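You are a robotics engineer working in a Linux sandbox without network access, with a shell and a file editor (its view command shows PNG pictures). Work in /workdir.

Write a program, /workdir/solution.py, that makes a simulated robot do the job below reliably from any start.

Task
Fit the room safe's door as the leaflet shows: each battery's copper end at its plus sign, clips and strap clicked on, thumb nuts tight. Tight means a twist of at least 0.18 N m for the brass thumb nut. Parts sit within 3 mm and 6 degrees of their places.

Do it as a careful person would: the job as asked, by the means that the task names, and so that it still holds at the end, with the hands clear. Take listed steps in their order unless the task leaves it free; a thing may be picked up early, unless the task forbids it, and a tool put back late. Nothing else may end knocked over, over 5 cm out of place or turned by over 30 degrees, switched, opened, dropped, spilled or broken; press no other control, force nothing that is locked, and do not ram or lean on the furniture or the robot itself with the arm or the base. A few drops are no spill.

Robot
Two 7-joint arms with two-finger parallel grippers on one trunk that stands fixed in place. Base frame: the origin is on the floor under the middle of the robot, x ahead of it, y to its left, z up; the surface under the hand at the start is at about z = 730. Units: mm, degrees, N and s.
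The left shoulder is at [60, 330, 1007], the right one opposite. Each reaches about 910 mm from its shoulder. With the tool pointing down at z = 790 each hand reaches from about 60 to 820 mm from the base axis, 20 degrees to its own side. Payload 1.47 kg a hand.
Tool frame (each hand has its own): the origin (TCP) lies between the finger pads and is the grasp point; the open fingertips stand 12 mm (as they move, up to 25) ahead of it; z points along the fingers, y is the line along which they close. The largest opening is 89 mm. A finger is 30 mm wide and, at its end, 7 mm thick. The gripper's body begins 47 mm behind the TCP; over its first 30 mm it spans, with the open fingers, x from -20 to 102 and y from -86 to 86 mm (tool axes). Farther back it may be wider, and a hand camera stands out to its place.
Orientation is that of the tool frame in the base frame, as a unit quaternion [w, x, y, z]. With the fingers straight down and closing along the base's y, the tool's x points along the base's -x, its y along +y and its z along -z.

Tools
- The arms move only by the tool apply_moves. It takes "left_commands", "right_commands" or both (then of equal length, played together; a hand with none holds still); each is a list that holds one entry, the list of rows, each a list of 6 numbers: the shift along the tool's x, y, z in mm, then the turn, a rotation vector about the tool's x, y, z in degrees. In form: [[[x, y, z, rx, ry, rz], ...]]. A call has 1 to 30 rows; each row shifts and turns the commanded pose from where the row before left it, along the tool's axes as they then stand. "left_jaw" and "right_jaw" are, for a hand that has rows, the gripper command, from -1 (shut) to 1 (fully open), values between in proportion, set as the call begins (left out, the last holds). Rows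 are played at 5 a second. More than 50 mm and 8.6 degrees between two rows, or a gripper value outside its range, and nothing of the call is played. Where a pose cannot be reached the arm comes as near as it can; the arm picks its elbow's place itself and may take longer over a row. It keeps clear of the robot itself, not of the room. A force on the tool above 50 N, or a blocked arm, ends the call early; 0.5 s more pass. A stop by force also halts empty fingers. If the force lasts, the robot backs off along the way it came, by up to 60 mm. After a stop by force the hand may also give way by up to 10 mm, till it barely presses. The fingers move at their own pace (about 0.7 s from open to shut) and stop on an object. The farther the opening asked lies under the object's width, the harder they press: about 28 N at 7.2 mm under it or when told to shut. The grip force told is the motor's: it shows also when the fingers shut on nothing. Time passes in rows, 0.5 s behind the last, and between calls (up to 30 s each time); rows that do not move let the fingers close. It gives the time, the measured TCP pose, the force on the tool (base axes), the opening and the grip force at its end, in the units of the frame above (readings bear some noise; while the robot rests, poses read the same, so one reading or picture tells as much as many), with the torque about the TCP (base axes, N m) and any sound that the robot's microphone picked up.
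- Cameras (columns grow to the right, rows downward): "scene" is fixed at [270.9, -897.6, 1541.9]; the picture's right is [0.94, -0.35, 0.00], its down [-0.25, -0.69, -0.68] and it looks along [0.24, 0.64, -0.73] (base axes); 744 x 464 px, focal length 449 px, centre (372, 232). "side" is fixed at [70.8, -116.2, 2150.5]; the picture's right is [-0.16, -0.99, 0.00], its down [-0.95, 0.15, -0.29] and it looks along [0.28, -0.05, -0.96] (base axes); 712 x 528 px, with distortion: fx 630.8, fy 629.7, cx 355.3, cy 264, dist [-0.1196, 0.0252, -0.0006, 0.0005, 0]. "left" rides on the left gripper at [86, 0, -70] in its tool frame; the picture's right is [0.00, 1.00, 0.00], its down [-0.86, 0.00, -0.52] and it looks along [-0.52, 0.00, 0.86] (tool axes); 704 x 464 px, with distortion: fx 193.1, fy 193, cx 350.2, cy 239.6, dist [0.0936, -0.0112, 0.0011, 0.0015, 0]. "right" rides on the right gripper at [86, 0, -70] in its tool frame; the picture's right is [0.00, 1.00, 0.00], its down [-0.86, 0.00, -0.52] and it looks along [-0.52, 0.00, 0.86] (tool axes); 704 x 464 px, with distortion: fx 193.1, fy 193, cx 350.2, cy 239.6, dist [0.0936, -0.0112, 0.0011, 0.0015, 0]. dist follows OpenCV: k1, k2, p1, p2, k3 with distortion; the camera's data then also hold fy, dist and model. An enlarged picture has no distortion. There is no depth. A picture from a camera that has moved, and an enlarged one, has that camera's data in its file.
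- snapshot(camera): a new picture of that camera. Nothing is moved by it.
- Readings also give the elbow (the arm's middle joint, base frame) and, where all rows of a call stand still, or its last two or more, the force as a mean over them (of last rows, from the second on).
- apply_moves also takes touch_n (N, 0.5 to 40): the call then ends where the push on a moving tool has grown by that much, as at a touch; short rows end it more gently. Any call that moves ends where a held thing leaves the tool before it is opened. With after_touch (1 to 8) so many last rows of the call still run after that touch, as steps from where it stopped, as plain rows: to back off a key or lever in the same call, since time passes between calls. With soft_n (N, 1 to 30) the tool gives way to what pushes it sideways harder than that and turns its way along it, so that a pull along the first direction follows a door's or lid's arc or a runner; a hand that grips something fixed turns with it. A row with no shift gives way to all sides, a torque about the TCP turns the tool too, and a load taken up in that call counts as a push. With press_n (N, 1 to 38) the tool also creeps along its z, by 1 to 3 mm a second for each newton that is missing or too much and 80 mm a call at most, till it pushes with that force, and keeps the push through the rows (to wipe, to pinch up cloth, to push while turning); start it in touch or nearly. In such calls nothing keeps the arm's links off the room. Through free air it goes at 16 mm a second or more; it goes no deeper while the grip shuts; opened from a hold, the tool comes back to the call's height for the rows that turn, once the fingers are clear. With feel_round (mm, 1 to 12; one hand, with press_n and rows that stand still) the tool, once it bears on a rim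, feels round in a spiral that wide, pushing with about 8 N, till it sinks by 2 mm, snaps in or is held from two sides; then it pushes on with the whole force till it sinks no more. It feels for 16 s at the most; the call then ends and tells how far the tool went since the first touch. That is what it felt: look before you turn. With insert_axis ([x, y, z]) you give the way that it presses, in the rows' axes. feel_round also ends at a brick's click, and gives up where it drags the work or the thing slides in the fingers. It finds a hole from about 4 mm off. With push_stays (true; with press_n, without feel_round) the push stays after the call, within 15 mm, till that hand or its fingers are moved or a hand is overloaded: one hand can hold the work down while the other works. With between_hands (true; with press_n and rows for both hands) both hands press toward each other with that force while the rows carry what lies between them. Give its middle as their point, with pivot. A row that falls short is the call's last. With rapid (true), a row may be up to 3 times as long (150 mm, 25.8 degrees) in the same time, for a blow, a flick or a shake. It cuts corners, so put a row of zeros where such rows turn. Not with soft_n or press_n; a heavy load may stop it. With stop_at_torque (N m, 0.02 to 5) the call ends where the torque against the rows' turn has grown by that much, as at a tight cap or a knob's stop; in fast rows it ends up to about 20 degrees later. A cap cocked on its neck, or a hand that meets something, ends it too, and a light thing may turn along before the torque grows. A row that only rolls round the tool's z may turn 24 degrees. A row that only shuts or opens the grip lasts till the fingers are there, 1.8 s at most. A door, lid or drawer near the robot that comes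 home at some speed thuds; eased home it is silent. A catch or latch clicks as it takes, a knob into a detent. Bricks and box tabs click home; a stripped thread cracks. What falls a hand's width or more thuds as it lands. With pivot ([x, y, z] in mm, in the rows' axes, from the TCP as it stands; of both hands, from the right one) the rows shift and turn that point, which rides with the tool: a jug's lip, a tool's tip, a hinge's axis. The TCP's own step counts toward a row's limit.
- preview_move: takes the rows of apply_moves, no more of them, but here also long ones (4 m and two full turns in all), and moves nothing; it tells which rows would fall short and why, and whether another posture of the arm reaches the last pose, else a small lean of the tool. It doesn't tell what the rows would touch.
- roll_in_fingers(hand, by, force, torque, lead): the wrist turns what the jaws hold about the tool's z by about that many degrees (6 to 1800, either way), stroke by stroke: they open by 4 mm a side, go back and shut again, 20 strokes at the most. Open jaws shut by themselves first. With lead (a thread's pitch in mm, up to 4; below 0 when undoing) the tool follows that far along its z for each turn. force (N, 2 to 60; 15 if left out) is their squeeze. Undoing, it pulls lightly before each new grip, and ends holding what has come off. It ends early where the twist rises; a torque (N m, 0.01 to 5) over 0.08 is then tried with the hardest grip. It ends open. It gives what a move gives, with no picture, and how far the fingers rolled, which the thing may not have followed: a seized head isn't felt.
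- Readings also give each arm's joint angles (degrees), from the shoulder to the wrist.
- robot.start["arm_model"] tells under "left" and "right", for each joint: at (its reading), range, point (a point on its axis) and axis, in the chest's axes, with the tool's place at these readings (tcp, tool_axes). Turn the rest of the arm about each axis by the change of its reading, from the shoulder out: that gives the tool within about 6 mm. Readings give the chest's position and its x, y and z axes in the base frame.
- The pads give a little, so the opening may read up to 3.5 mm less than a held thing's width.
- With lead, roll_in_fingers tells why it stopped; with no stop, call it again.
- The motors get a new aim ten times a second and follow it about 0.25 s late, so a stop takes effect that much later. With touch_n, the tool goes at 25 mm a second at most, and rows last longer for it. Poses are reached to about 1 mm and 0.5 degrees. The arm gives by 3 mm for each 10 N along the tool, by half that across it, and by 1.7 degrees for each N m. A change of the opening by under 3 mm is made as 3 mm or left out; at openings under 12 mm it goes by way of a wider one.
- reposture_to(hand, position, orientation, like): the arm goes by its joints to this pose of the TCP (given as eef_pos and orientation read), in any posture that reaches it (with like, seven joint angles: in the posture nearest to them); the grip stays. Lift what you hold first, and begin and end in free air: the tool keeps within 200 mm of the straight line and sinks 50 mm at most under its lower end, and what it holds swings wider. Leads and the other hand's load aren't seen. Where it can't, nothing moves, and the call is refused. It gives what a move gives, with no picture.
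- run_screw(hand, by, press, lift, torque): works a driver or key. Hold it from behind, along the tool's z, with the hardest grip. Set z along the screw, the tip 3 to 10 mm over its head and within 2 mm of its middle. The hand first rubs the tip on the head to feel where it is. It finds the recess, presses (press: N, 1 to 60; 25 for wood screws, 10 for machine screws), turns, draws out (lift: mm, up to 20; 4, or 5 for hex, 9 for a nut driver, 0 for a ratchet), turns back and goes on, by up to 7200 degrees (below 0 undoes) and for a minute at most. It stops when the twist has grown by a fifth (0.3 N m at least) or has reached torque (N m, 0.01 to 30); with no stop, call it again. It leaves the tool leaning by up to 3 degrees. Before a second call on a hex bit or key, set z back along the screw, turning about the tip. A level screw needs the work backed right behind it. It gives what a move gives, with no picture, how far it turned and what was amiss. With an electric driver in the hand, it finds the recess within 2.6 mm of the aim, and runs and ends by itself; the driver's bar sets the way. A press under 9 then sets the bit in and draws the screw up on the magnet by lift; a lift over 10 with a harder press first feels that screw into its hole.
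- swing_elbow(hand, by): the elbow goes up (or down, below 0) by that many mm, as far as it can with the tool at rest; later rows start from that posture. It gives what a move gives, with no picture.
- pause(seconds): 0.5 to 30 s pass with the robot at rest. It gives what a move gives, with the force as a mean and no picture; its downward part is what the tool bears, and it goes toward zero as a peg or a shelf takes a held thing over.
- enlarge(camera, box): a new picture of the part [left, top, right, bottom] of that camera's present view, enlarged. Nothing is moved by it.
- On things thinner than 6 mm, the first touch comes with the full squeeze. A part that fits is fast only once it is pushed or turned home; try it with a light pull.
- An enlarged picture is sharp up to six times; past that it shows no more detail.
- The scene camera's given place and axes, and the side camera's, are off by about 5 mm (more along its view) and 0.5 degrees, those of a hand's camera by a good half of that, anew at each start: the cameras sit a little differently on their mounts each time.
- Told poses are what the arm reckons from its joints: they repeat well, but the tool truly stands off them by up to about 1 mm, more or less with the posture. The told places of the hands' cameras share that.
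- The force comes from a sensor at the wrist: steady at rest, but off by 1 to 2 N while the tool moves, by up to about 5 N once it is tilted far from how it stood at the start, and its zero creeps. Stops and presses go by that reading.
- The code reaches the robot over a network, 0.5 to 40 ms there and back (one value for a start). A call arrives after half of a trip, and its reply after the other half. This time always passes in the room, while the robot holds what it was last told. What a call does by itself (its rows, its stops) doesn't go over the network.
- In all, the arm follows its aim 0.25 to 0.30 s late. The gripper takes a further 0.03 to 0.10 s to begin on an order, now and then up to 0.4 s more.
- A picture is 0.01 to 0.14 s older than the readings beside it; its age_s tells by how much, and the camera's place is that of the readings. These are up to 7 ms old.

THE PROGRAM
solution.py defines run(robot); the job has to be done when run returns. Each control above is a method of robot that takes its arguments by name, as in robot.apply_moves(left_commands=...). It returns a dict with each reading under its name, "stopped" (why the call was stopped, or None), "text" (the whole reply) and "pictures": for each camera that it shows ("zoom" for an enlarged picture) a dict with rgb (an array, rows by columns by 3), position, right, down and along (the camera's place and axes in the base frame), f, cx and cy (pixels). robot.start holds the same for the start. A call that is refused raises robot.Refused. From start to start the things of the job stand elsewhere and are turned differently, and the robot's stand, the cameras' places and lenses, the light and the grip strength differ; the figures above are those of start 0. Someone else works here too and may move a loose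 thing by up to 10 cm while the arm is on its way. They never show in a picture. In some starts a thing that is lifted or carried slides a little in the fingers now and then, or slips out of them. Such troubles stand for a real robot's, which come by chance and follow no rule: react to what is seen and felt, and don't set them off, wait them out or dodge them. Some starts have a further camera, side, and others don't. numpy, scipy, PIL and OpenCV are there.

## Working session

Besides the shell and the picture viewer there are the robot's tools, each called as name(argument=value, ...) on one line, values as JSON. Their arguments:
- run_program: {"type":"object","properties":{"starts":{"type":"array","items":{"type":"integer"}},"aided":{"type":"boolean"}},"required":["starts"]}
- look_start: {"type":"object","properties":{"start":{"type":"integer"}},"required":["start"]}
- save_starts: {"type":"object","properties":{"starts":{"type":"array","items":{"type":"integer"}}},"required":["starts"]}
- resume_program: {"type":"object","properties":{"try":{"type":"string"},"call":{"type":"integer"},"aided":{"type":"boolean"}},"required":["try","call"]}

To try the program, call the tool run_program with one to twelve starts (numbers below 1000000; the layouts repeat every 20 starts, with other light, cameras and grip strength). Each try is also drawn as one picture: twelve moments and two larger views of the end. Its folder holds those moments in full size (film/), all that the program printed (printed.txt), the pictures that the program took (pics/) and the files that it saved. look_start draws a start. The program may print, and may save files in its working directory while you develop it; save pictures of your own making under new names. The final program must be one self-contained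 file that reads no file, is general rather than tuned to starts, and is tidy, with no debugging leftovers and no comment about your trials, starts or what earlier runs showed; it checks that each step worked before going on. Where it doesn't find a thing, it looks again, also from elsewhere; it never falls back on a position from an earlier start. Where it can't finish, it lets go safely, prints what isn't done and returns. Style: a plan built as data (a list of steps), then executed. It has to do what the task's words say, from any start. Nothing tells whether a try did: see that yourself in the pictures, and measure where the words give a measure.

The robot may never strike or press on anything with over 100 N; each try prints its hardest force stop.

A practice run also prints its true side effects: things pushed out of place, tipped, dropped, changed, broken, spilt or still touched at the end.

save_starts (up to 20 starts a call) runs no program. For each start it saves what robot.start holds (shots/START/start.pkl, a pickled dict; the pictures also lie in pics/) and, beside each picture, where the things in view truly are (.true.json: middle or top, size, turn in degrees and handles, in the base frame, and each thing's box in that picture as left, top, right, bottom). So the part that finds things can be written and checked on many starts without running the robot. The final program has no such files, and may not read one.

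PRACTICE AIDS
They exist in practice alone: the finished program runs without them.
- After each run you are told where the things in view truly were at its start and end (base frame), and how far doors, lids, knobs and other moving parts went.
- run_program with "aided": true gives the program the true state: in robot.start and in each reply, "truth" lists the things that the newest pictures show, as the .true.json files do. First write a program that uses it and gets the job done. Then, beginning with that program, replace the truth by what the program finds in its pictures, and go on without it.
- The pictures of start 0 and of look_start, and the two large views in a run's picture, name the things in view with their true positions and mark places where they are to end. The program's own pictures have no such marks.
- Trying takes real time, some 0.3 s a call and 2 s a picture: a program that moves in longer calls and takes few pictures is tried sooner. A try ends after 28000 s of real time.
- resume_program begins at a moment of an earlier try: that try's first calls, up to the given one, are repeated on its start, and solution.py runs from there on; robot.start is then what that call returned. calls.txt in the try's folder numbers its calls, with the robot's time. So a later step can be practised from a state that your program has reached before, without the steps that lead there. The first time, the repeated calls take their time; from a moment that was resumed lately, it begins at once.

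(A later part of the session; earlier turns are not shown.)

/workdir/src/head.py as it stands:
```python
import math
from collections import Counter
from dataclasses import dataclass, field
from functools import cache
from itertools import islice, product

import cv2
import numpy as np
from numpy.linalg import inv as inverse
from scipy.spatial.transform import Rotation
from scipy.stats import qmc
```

View /workdir/tmp/m.png

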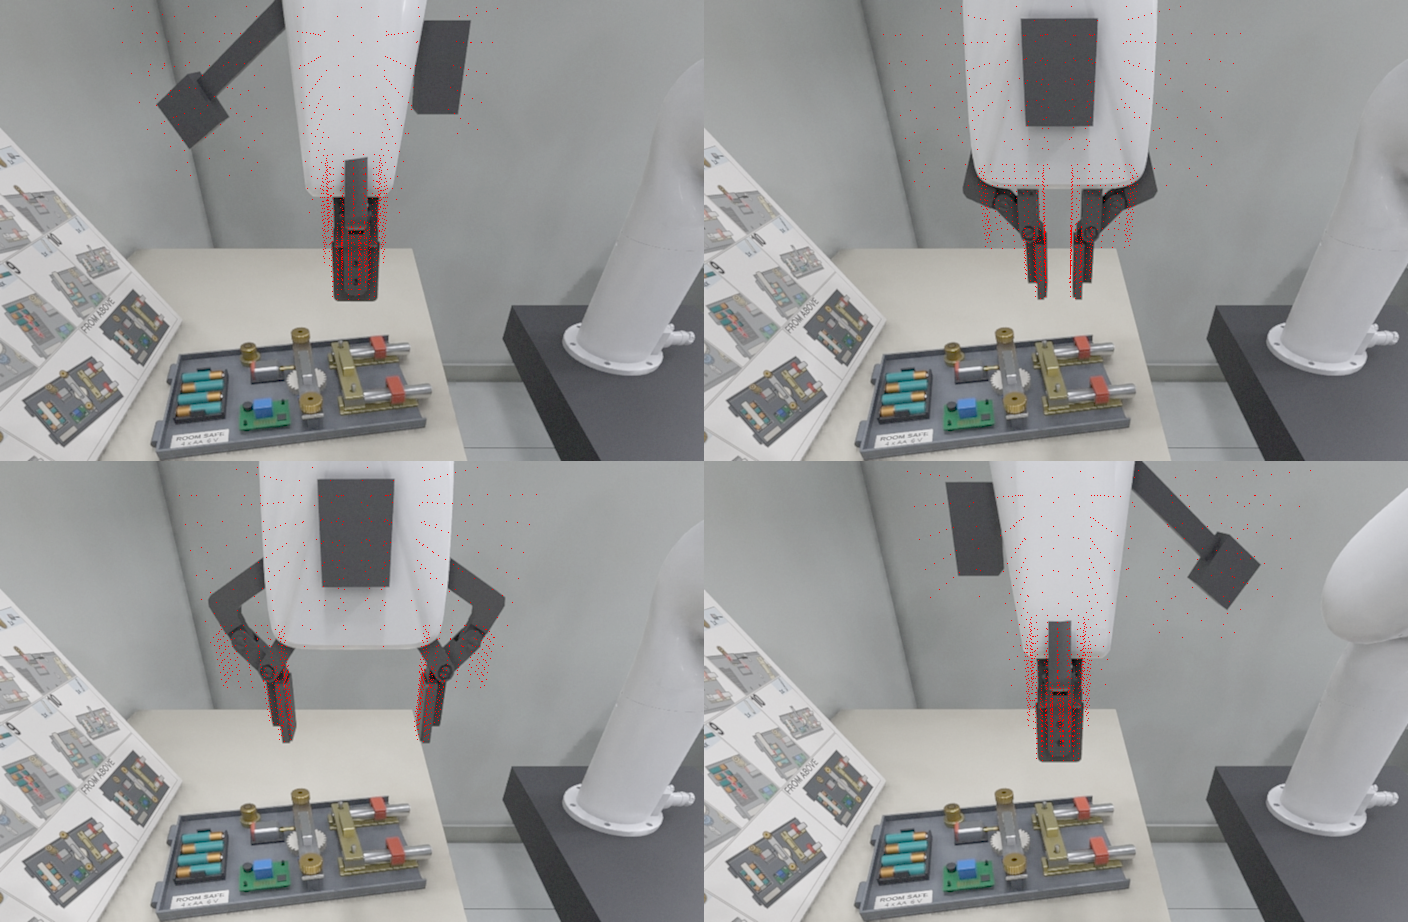

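```bash
cd /workdir && ls && wc -l src/*.py x_dev.py dev.py
```

```text
build.py
dev.py
dimfit.py
doorfit.py
lib0.py
lib1.py
mont.py
partfit.py
pics
redoor.py
refit.py
runs
shots
solution.py
src
start0
t.py
t2.py
t3.py
t4.py
t5.py
t6.py
t7.py
t8.py
tmp
truth.py
x_collect.py
x_dev.py
x_tmp.py
  126 src/a_geometry.py
  178 src/b_shapes.py
  220 src/c_models.py
  336 src/d_vision.py
  132 src/e_arm.py
   96 src/f_bench.py
  133 src/g_holds.py
  258 src/h_work.py
   12 src/head.py
   31 x_dev.py
   41 dev.py
 1563 total
```

```bash
cd /workdir && cat src/head.py src/a_geometry.py src/b_shapes.py src/c_models.py
```

```text
import math
from collections import Counter
from dataclasses import dataclass, field
from functools import cache
from itertools import islice, product

import cv2
import numpy as np
from numpy.linalg import inv as inverse
from scipy.spatial.transform import Rotation
from scipy.stats import qmc

# ---------------------------------------------------------------- geometry
# Poses are 4x4 matrices in the base frame. Lengths are mm, angles degrees.

TABLE = 730.0
UP = np.array([0.0, 0.0, 1.0])


def turn(vector):
    """Rotation matrix of a rotation vector."""
    return cv2.Rodrigues(np.radians(np.asarray(vector, float)))[0]


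def turn_of(matrix):
    """Rotation vector of a rotation matrix."""
    return Rotation.from_matrix(matrix[:3, :3]).as_rotvec(degrees=True)


def pose(position=(0, 0, 0), rotation=(0, 0, 0)):
    result = np.eye(4)
    result[:3, :3] = turn(rotation)
    result[:3, 3] = position
    return result


def flat(x, y, z, yaw=0.0):
    return pose((x, y, z), (0, 0, yaw))


def carry(frame, points):
    return np.asarray(points, float) @ frame[:3, :3].T + frame[:3, 3]


def shifted(frame, offset):
    result = frame.copy()
    result[:3, 3] += offset
    return result


def unit(vectors):
    return vectors / np.maximum(np.linalg.norm(vectors, axis=-1, keepdims=True), 1e-9)


def wrap(angle, period=360.0):
    return (angle + period / 2) % period - period / 2


def heading(vector):
    return math.degrees(math.atan2(vector[1], vector[0]))


def bearing(angle):
    return np.array([math.cos(math.radians(angle)), math.sin(math.radians(angle)), 0.0])


def apart(first, second):
    """Level distance between two poses."""
    return float(np.linalg.norm(first[:2, 3] - second[:2, 3]))


FINGERS_DOWN = pose(rotation=(180, 0, 0))


def hand_pose(position, yaw, lean=(0, 0, 0)):
    """Fingers down with the camera side toward yaw, then leant by a level rotation vector."""
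    return pose(position, lean) @ flat(0, 0, 0, yaw) @ FINGERS_DOWN


def lean_toward(direction, angle):
    """The lean that swings the fingertips toward a compass direction."""
    return bearing(direction - 90) * angle


def yaw_and_lean(tool):
    """The inverse of hand_pose."""
    axis = np.cross(-UP, tool[:3, 2])
    lean = unit(axis) * math.degrees(math.atan2(np.linalg.norm(axis), -tool[2, 2]))
    return heading(turn(-lean) @ tool[:3, 0]), lean


class Chain:
    """An arm's kinematics, from the model that the robot gives."""

    def __init__(self, model, chest):
        self.zero = np.array(model["at"])
        self.limits = np.array(model["range"])
        self.points = carry(chest, model["point"])
        self.axes = unit(np.array(model["axis"]) @ chest[:3, :3].T)
        self.tool = pose(model["tcp"])
        self.tool[:3, :3] = Rotation.from_matrix(np.array(model["tool_axes"]).T).as_matrix()
        self.tool = chest @ self.tool
        self.shoulder = self.points[0]
        self.sense = np.sign(self.axes[0, 2])

    def forward(self, joints):
        """The tool's pose, and each joint's point and axis."""
        rotation, offset = np.eye(3), np.zeros(3)
        points, axes = np.empty((7, 3)), np.empty((7, 3))
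        for i, angle in enumerate(joints - self.zero):
            points[i], axes[i] = rotation @ self.points[i] + offset, rotation @ self.axes[i]
            step = turn(axes[i] * angle)
            rotation, offset = step @ rotation, step @ (offset - points[i]) + points[i]
        frame = np.eye(4)
        frame[:3, :3], frame[:3, 3] = rotation, offset
        return frame @ self.tool, points, axes

    def azimuth(self, tool):
        return heading(tool[:3, 3] - self.shoulder)

    def solve(self, tool, swivel=0.0):
        """Elbow-up joint angles that reach a pose with room to spare, or None."""
        joints = np.array([self.sense * self.azimuth(tool), 15.0, swivel, 100.0, 0.0, 65.0, 0.0])
        frame, _, axes = self.forward(joints)
        joints[6] = wrap(yaw_and_lean(tool)[0] - yaw_and_lean(frame)[0]) * np.sign(axes[6, 2])
        free = [0, 1, 3, 4, 5, 6]
        for _ in range(25):
            frame, points, axes = self.forward(joints)
            error = np.r_[tool[:3, 3] - frame[:3, 3],
                          np.radians(turn_of(tool[:3, :3] @ frame[:3, :3].T)) * 200]
            if np.abs(error).max() < 0.5:
                joints[6] = wrap(joints[6])
                inside = (joints > self.limits[:, 0] + 7) & (joints < self.limits[:, 1] - 7)
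                return joints if inside.all() and joints[3] > 42 else None
            jacobian = np.c_[np.cross(axes, frame[:3, 3] - points), axes * 200][free].T
            step = np.linalg.solve(jacobian.T @ jacobian + 25 * np.eye(6), jacobian.T @ error)
            joints[free] += np.degrees(step) * min(1.0, 0.5 / np.abs(step).max())
        return None


# ---------------------------------------------------------------- shapes

FAR = 25.0


def rectangle(centre, size):
    return np.array(centre) + np.array([(-1, -1), (1, -1), (1, 1), (-1, 1)]) * np.array(size) / 2


class Shape:
    """A rigid thing as a union of convex solids, with sample points along its edges.

    An edge sample holds: the core point of the rounded edge, its tangent, the normals of the
    two faces that meet there, the rounding radius and a weight.
    """

    def __init__(self, step):
        self.step = step
        self.solids = []
        self.edges = np.zeros((0, 14))
        self.paints = []
        self.hull = np.zeros((0, 3))

    def _edge(self, points, tangent, first, second, radius, weight=1.0):
        columns = [np.broadcast_to(c, points.shape) for c in (points, tangent, first, second)]
        rest = np.broadcast_to([radius, weight], (len(points), 2))
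        self.edges = np.vstack([self.edges, np.hstack(columns + [rest])])

    def _along(self, start, end):
        count = max(1, round(np.linalg.norm(end - start) / self.step))
        return start + np.outer((np.arange(count) + 0.5) / count, end - start)

    def _round(self, radius, least=12):
        count = max(least, round(2 * math.pi * radius / self.step))
        angles = np.arange(count) * 2 * math.pi / count
        return np.c_[np.cos(angles), np.sin(angles), 0 * angles]

    def _solid(self, corners, low, high, frame):
        """Add a convex prism; returns the outward normals of its sides."""
        normals = unit(np.cross(np.roll(corners, -1, 0) - corners, UP))
        faces = np.vstack([normals, UP, -UP]) @ frame[:3, :3].T
        offsets = np.r_[(normals * corners).sum(1), high, -low] + faces @ frame[:3, 3]
        self.solids.append(np.c_[faces, offsets])
        gap = max(self.step, 4)
        levels = np.linspace(low, high, 2 + int((high - low) / gap))
        rim = np.vstack([np.linspace(a, b, 2 + int(np.linalg.norm(b - a) / gap))[1:]
                         for a, b in zip(corners, np.roll(corners, -1, 0))])
        self.hull = np.vstack([self.hull] + [carry(frame, rim + UP * z) for z in levels])
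        return normals

    def prism(self, corners, low, high, bevel=0.0, frame=np.eye(4), weight=1.0, foot=True):
        """An upright convex prism; its corners run counter-clockwise."""
        corners = np.c_[np.array(corners, float), np.zeros(len(corners))]
        normals = self._solid(corners, low, high, frame)
        before = np.roll(normals, 1, 0)
        core = corners - bevel * (normals + before) / (1 + (normals * before).sum(1))[:, None]
        bottom, top = UP * (low + bevel), UP * (high - bevel)
        rotation = frame[:3, :3]
        for here, there, normal, last in zip(core, np.roll(core, -1, 0), normals, before):
            runs = [(here + top, there + top, UP), (here + bottom, here + top, last)]
            if foot:
                runs.append((here + bottom, there + bottom, -UP))
            for start, end, other in runs if weight else ():
                if np.linalg.norm(end - start) > 0.6 * self.step:
                    self._edge(carry(frame, self._along(start, end)), rotation @ unit(end - start),
                               rotation @ normal, rotation @ other, bevel, weight)
        return self

    def box(self, centre, size, low, high, **style):
        return self.prism(rectangle(centre, size), low, high, **style)

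    def rod(self, centre, radius, low, high, bevel=0.0, frame=np.eye(4), weight=1.0, foot=True):
        """An upright cylinder."""
        centre, rotation = np.array([*centre, 0.0]), frame[:3, :3]
        facets = np.array([bearing(angle) for angle in range(0, 360, 30)])
        self._solid(centre + facets * radius, low, high, frame)
        if not weight:
            return self
        out = self._round(radius)
        for level, face in [(high - bevel, UP), (low + bevel, -UP)][:1 + foot]:
            self._edge(carry(frame, centre + out * (radius - bevel) + UP * level),
                       np.cross(UP, out) @ rotation.T, out @ rotation.T, rotation @ face,
                       bevel, weight)
        axis = carry(frame, self._along(centre + UP * (low + bevel), centre + UP * (high - bevel)))
        for sense in (1, -1):
            self._edge(axis, sense * rotation[:, 2], 0, 0, radius, weight)
        return self

    def circle(self, centre, radius, level, weight=1.0):
        """A hole's rim or a painted circle on a top face."""
        out = self._round(radius, 20)
        self._edge(np.array([*centre, level]) + out * radius, np.cross(UP, out), UP, UP, 0, weight)
        return self

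    def line(self, start, end, normal=UP, weight=1.0):
        start, end = np.array(start, float), np.array(end, float)
        self._edge(self._along(start, end), unit(end - start), normal, normal, 0, weight)
        return self

    def outline(self, corners, level, weight=1.0, frame=np.eye(4)):
        """A closed line on a top face."""
        corners = carry(frame, np.c_[np.array(corners, float), np.full(len(corners), level)])
        for start, end in zip(corners, np.roll(corners, -1, 0)):
            self.line(start, end, frame[:3, 2], weight)
        return self

    def band(self, radius, level, frame):
        """A painted line round a cylinder."""
        out = self._round(radius)
        normal = out @ frame[:3, :3].T
        self._edge(carry(frame, out * radius + UP * level), np.cross(UP, out) @ frame[:3, :3].T,
                   normal, normal, 0)
        return self

    def paint(self, name, xs, ys, level):
        """Spots that show a known colour."""
        self.paints.append((name, np.array([(x, y, level) for x in xs for y in ys], float)))
        return self

    def contour(self, eye):
        """The edge samples that face an eye, all in the shape's frame: point, tangent, weight."""
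        core, tangent, first, second = (self.edges[:, i:i + 3] for i in (0, 3, 6, 9))
        view = unit(eye - core)
        sees = np.c_[(first * view).sum(1), (second * view).sum(1)]
        middle, side = first + second, unit(np.cross(tangent, view))
        curved = ~middle.any(1)
        crease = sees.min(1) > 0.05
        side[(side * middle).sum(1) < 0] *= -1
        points = core + np.where(crease[:, None], unit(middle), side) * self.edges[:, 12:13]
        weight = self.edges[:, 13] * np.where(crease, np.clip(1.3 - self.edges[:, 12], 0, 1), 1)
        keep = (curved | (sees.max(1) > 0.15)) & (weight > 0)
        return points[keep], tangent[keep], weight[keep]

    def top_view(self, rest, count):
        """So many of the level edge samples that show from above in a resting pose."""
        eye = carry(inverse(rest), UP * 1e5)
        points, tangent, weight = self.contour(eye)
        keep = ~self.hides(points + unit(eye) * 1.5, eye, -0.1)
        keep &= np.abs(tangent @ rest[2, :3]) < 0.9
        total = np.cumsum(weight * keep)
        chosen = np.searchsorted(total, (np.arange(count) + 0.5) / count * total[-1])
        return carry(rest, points[chosen]), tangent[chosen] @ rest[:3, :3].T

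    def hides(self, points, eye, margin):
        """Which points lie in or behind the solids, grown by margin; all in the shape's frame."""
        hidden = np.zeros(len(points), bool)
        for planes in self.solids:
            outside = points @ planes[:, :3].T - planes[:, 3] - margin
            at_eye = planes[:, :3] @ eye - planes[:, 3] - margin
            with np.errstate(divide="ignore", invalid="ignore"):
                crossing = outside / (outside - at_eye)
            enter = np.where(outside > 0, crossing, 0).max(1)
            leave = np.where(at_eye > 0, crossing, 1).min(1)
            hidden |= (enter < leave) & ~((outside > 0) & (at_eye > 0)).any(1)
        return hidden

    def distance(self, points):
        """How near the nearest of some points, in the shape's frame, comes (a lower bound)."""
        low, high = self.hull.min(0) - FAR, self.hull.max(0) + FAR
        points = points[((points > low) & (points < high)).all(1)]
        if not len(points):
            return FAR
        return min(FAR, *((points @ p[:, :3].T - p[:, 3]).max(1).min() for p in self.solids))


def clearance(movers, obstacles):
    """The least gap between two lists of (shape, frame), up to FAR."""
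    least = FAR
    for shape, frame in movers:
        for other, other_frame in obstacles:
            between = inverse(other_frame) @ frame
            gap = other.distance(carry(between, shape.hull))
            if gap < FAR:
                gap = min(gap, shape.distance(carry(inverse(between), other.hull)))
            least = min(least, gap)
    return least


# ---------------------------------------------------------------- the things
# Each stands on z = 0 of its own frame. The door's x runs toward the bolts and its y toward the
# key barrel, as in the leaflet's view from above.

ALONG_X = pose(rotation=(0, 90, 0))
ALONG_Y = pose(rotation=(90, 0, 0))


@dataclass(frozen=True)
class Grip:
    """Where the fingers can hold a part, in its frame."""
    width: float
    across: float  # The heading of the line on which they close; None for any.
    tips: tuple  # Heights for the fingertips, the best first.
    at: tuple = (0, 0)


@dataclass(eq=False)
class Kind:
    """A sort of thing. It looks the same again after a turn by its period (0 if it is round)."""
    name: str
    shape: Shape
    period: float = 360
    grips: tuple = ()
    rough: Shape = None

    def __post_init__(self):
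        self.rough = self.rough or self.shape


def door_shape():
    shape = Shape(3).box((0, 0), (300, 190), 0, 5, weight=0)
    shape.line((150, -91, 5), (150, 91, 5))
    shape.box((-148.4, 0), (3, 190), 0, 14.8, bevel=0.3, weight=0.5)
    shape.outline(rectangle((-107.9, -72), (62.3, 20.3)), 5.2)
    for side in (1, -1):
        shape.box((0, side * 93.5), (299.6, 3), 0, 14.8, bevel=0.3, weight=0.5)
        shape.rod((0, 0), 5.9, -17, 17, frame=pose((-155, side * 58, 7)) @ ALONG_Y, weight=0.5)
        # A locking bar's guide: bed, stop, rails and the cheeks that take the clip.
        shape.box((102, side * 48), (96, 27), 5, 8.8, bevel=0.3, foot=False)
        shape.box((56.2, side * 48), (4.2, 18), 8.8, 16.7, bevel=0.3, foot=False)
        for edge in (1, -1):
            shape.box((71.7, side * 48 + edge * 11.2), (25, 2.8), 8.8, 13.7, bevel=0.3, foot=False)
            shape.box((123, side * 48 + edge * 11.5), (15.6, 3.7), 8.8, 27.3, bevel=0.3, foot=False)
        # A post of the bridge, with its stud.
        shape.prism([(20, side * 72) + bearing(a)[:2] * 7.1 for a in range(30, 360, 60)], 5, 27)
        shape.rod((20, side * 72), 2.96, 27, 40.5, bevel=0.7, foot=False)
        # Two of the circuit board's four feet.
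        shape.rod((-34 + side * 22, -50 + side * 15), 4.4, 5, 11)
        shape.rod((-34 + side * 22, -50 + side * 15), 1.9, 11, 18, bevel=0.7, foot=False)
        shape.rod((-34 + side * 22, -50 - side * 15), 2.9, 5, 11)
        # The battery holder's walls and the tab that takes the strap.
        shape.box((-110 + side * 27.5, 0), (3, 88), 5, 16.7, bevel=0.3, weight=0.5)
        shape.box((-110, side * 42.4), (52, 3.2), 5, 13.6, bevel=0.3, weight=0.5)
        shape.box((-110, side * 42.5), (17.8, 2.9), 13.6, 22.3, bevel=0.3, weight=0.5, foot=False)
    for y in (-22, 0, 22):
        shape.box((-110, y), (52, 5.7), 7.4, 13, bevel=0.3, weight=0.5, foot=False)
    for y in (-33, -11, 11, 33):
        for size in ((44.5, 8.6), (43.3, 7.4)):
            shape.outline(rectangle((-110, y), size), 7.4, 0.3)
    for y in (4, -33):
        shape.rod((20, y), 7, 5, 7, foot=False).rod((20, y), 2.9, 7, 24.8, bevel=0.7, foot=False)
    shape.rod((-50, 70), 14, 5, 13.8, bevel=0.3).circle((-50, 70), 11, 13.8)
    shape.box((-30, 34), (44, 31), 5, 9.8, bevel=0.3).outline(rectangle((-30, 34), (37.4, 25.4)), 9.8)
    return shape.paint("slate", (70, 100, 130), (-15, 0, 15), 5).paint("brass", (100, 142), (-48, 48), 9)


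def leaflet_shape():
    shape = Shape(10).prism([(-2, 0), (215, 0), (150, 266)], -210, 210, frame=ALONG_Y, weight=0)
    face = pose((-4, 0, 4), (0, -60, 0))
    shape.outline(rectangle((150, 0), (300, 420)), 0, frame=face)
    shape.outline(rectangle((45, -120), (68, 108)), 0, frame=face)
    shape.outline([(87, 84), (33, 101), (11, -3), (66, -20)], 0, frame=face)
    shape.outline(rectangle((139, 0), (262, 400)), 0, 0.5, face)
    shape.outline(rectangle((139, 0), (88, 400)), 0, 0.5, face)
    return shape


def rack_shape():
    shape = Shape(3).box((0, 0), (129, 62), 0, 6)
    for slot in (-48.75, -16.25, 16.25, 48.75):
        for side in (1, -1):
            shape.box((slot + side * 9, 0), (2.5, 50), 6, 9.5, weight=0.3, foot=False)
    return shape.paint("wood", (-32.5, 0, 32.5), (-20, 0, 20), 6)


def bar_shape():
    shape = Shape(1.5).box((-41.7, 0), (24.6, 18), 0, 17.8, bevel=0.5)
    shape.rod((-41.8, 0), 2.85, 17.8, 30.5, bevel=0.7, foot=False)
    shape.rod((0, 0), 8.3, -29.4, 54.4, bevel=1, frame=pose((0, 0, 8.3)) @ ALONG_X, foot=False)
    return shape.paint("steel", range(-20, 50, 10), (-3, 3), 16)


def staple_shape(width, length, height, paint):
    """A clip or the strap: a back with a leg at each end."""
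    shape = Shape(1.2).box((0, 0), (width, length), height - 4, height, bevel=0.8)
    for side in (1, -1):
        shape.box((0, side * (length / 2 - 1.5)), (width, 3), 0, height - 2.2, bevel=0.8)
    return shape.paint(paint, (-4, 0, 4), np.linspace(-0.35, 0.35, 4) * length, height)


def link_shape(size, thickness, rib, hole, paint):
    """The yoke or the bridge: a strip with a rib on it and a hole near each end."""
    shape = Shape(1.5).box((0, 0), size, 0, thickness, bevel=0.3)
    shape.box((0, 0), rib, thickness, 17.4, bevel=0.8, foot=False)
    shape.circle((0, hole), 3.95, thickness).circle((0, -hole), 3.95, thickness)
    return shape.paint(paint, (-3, 3), (-12, -4, 4, 12), 17.4)


def gear_kind(name, teeth, root, tip, paint):
    """A gear. From afar its teeth blur into a round edge."""
    outline = [bearing((tooth + share) * 360 / teeth)[:2] * radius for tooth in range(teeth)
               for radius, share in ((root, -0.3), (tip, -0.13), (tip, 0.13), (root, 0.3))]
    toothed = Shape(1).rod((0, 0), (root + tip) / 2, 0, 9.8, weight=0).outline(outline, 9.8)
    blurred = Shape(1).rod((0, 0), (root + tip) / 2, 0, 9.8)
    for shape in (toothed, blurred):
        shape.rod((0, 0), 6.65, 9.8, 16.9, bevel=0.3, foot=False).circle((0, 0), 3.27, 16.9)
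    spots = (-root / 2 - 1, root / 2 + 1)
    grips = Grip(13.3, None, (11.2,)), Grip(2 * tip - 0.4, None, (3, 5))
    return Kind(name, toothed.paint(paint, spots, spots, 9.8), 360 / teeth, grips, blurred)


def barrel_shape():
    shape = Shape(1).rod((0, 0), 10, 0, 20.5, bevel=0.5).rod((0, 0), 10.9, 20.5, 25.4, bevel=0.8)
    shape.circle((0, 0), 5.95, 25.4).circle((0, 0), 3.7, 25.4)
    return shape.paint("brass", (-6, 6), (-6, 6), 25.4)


def nut_shape():
    shape = Shape(1).rod((0, 0), 6, 0, 3.4, weight=0).rod((0, 0), 12.6, 3.4, 13.6, bevel=0.3)
    return shape.circle((0, 0), 3.2, 13.6).paint("brass", (-6, 6), (-6, 6), 13.6)


def motor_shape():
    shaft = pose((0, 0, 10)) @ ALONG_X
    shape = Shape(1.2).box((-21.2, 0), (35.6, 24), 0, 20, bevel=3).line((-35.3, -8, 20), (-35.3, 8, 20))
    shape.rod((0, 0), 1.15, -3.4, 14, frame=shaft, foot=False)
    shape.rod((0, 0), 3.85, 14, 38.5, frame=shaft, weight=0.5)
    return shape.paint("steel", (-28, -20, -12), (-5, 5), 20).paint("copper", (20, 26, 32), (0,), 13)


def board_shape():
    shape = Shape(1.2).box((0, 0), (58, 44), 0, 1.5).box((0, 0), (20, 15.4), 1.5, 18, bevel=0.6)
    shape.rod((-19, 12), 5.9, 1.5, 8.9, bevel=0.5).box((19.4, -10.4), (11, 11), 1.5, 3.2)
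    shape.circle((22, 15), 2.75, 1.5).circle((-22, -15), 2.75, 1.5)
    shape.paint("blue", (-5, 5), (-3, 3), 18).paint("green", (-25, 25), (0,), 1.5)
    return shape.paint("black", (-20, -18), (12,), 9)


def battery_shape():
    axis = pose((0, 0, 7)) @ ALONG_X
    shape = Shape(1).rod((0, 0), 7, -25, 23.3, bevel=0.4, frame=axis).band(7, 8.5, axis)
    shape.rod((0, 0), 2.8, 23.3, 24.8, bevel=0.3, frame=axis, weight=0.5, foot=False)
    shape.paint("teal", (-19, -13, -7, -1), (-2.5, 2.5), 11)
    return shape.paint("copper", (13, 16, 19), (-2.5, 2.5), 11)


DOOR = Kind("door", door_shape())
LEAFLET = Kind("leaflet", leaflet_shape())
RACK = Kind("battery rack", rack_shape(), 180)
BAR = Kind("locking bar", bar_shape(), 360, (
    Grip(18, 90, (7,), (-36, 0)), Grip(18, 90, (9,), (-45, 0)),
    *(Grip(16.6, 90, (3,), (x, 0)) for x in (-10, 10, 30))))
CLIP = Kind("clip", staple_shape(15.9, 33.6, 15, "red"), 180, (
    Grip(33.6, 90, (4, 8)), Grip(15.9, 0, (4, 8))))
YOKE = Kind("yoke", link_shape((22, 120), 3.3, (14, 40), 48, "brass"), 180, (
    Grip(14, 0, (6, 10)), Grip(40, 90, (6, 10)), *(Grip(14, 0, (6,), (0, y)) for y in (-18, 18))))
BARREL = Kind("key barrel", barrel_shape(), 0, (Grip(21.8, None, (12, 16)),))
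MOTOR = Kind("motor", motor_shape(), 360, (
    Grip(24, 90, (7, 10), (-18, 0)), *(Grip(24, 90, (7,), (x, 0)) for x in (-30, -8))))
SMALL_GEAR = gear_kind("small gear", 15, 11.45, 14.0, "blue")
LARGE_GEAR = gear_kind("large gear", 28, 22.25, 24.85, "ivory")
BOARD = Kind("circuit board", board_shape(), 360, (Grip(15.4, 90, (10.5,)), Grip(20, 0, (10.5,))))
BATTERY = Kind("battery", battery_shape(), 360, (
    Grip(49.8, 0, (6,)), *(Grip(14, 90, (2.5, 5), (x, 0)) for x in (0, -14, 14, -24, 23))))
STRAP = Kind("strap", staple_shape(18, 94.4, 14.3, "white"), 180, (
    Grip(18, 0, (9,)), *(Grip(18, 0, (6,), (0, y)) for y in (-20, 20, -38, 38))))
BRIDGE = Kind("gear bridge", link_shape((23.6, 168), 3.8, (11.8, 56), 72, "steel"), 180, (
    Grip(11.8, 0, (6.5, 10)), Grip(56, 90, (6.5, 10)),
    *(Grip(11.8, 0, (6.5,), (0, y)) for y in (-22, 22))))
NUT = Kind("thumb nut", nut_shape(), 0, (Grip(25.2, None, (3.5, 6)),))


# ---------------------------------------------------------------- the hand

CAMERA_IN_TOOL = pose((86.2, 0, -69.45), (0, -31.12, 0)) @ flat(0, 0, 0, 90)
HAND_BODY = (Shape(12).box((0, 0), (44, 172), -110, -47, weight=0)
             .box((82, 0), (44, 44), -110, -52, weight=0)
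             .box((21, 0), (166, 96), -160, -75, weight=0).rod((0, 0), 52, -300, -160, weight=0))


def fingertip(width):
    """How far the fingertips stand ahead of the TCP at an opening."""
    return math.sqrt(55.25 ** 2 - (width / 2 - 8.9) ** 2) - 29.95


@cache
def fingers(width, play=0.0):
    """The room that the fingers take at an opening and at up to play mm more."""
    shape, tip = Shape(4), fingertip(width)
    for side in (1, -1):
        for breadth, thickness, low, high in ((30, 7.2, tip - 40, tip), (16, 14.1, tip - 40, tip - 10.5),
                                              (36, 38, -50, tip - 36)):
            depth = thickness + play / 2
            shape.box((0, side * (width + depth) / 2), (breadth, depth), low, high, weight=0)
    return shape


def finger_outline(width):
    """The lines along which the hand's camera sees the fingers against the background."""
    shape, tip = Shape(0.8), fingertip(width)
    lines = [((15, 2.8, -1.46), (15, 5.8, -1.46)), ((15, 7.08, -3), (15, 7.08, -10)),
             ((6.95, 10.7, -10.58), (6.95, 13.3, -10.58)), ((6.95, 14.05, -12), (6.95, 14.05, -30)),
             ((-9, 0.08, -0.43), (9, 0.08, -0.43)), ((-15.44, 0.08, -6), (-15.44, 0.08, -26))]
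    for ends in lines:
        for side in (1, -1):
            shape.line(*((x, side * (width / 2 + y), tip + z) for x, y, z in ends), -UP)
    return shape
```

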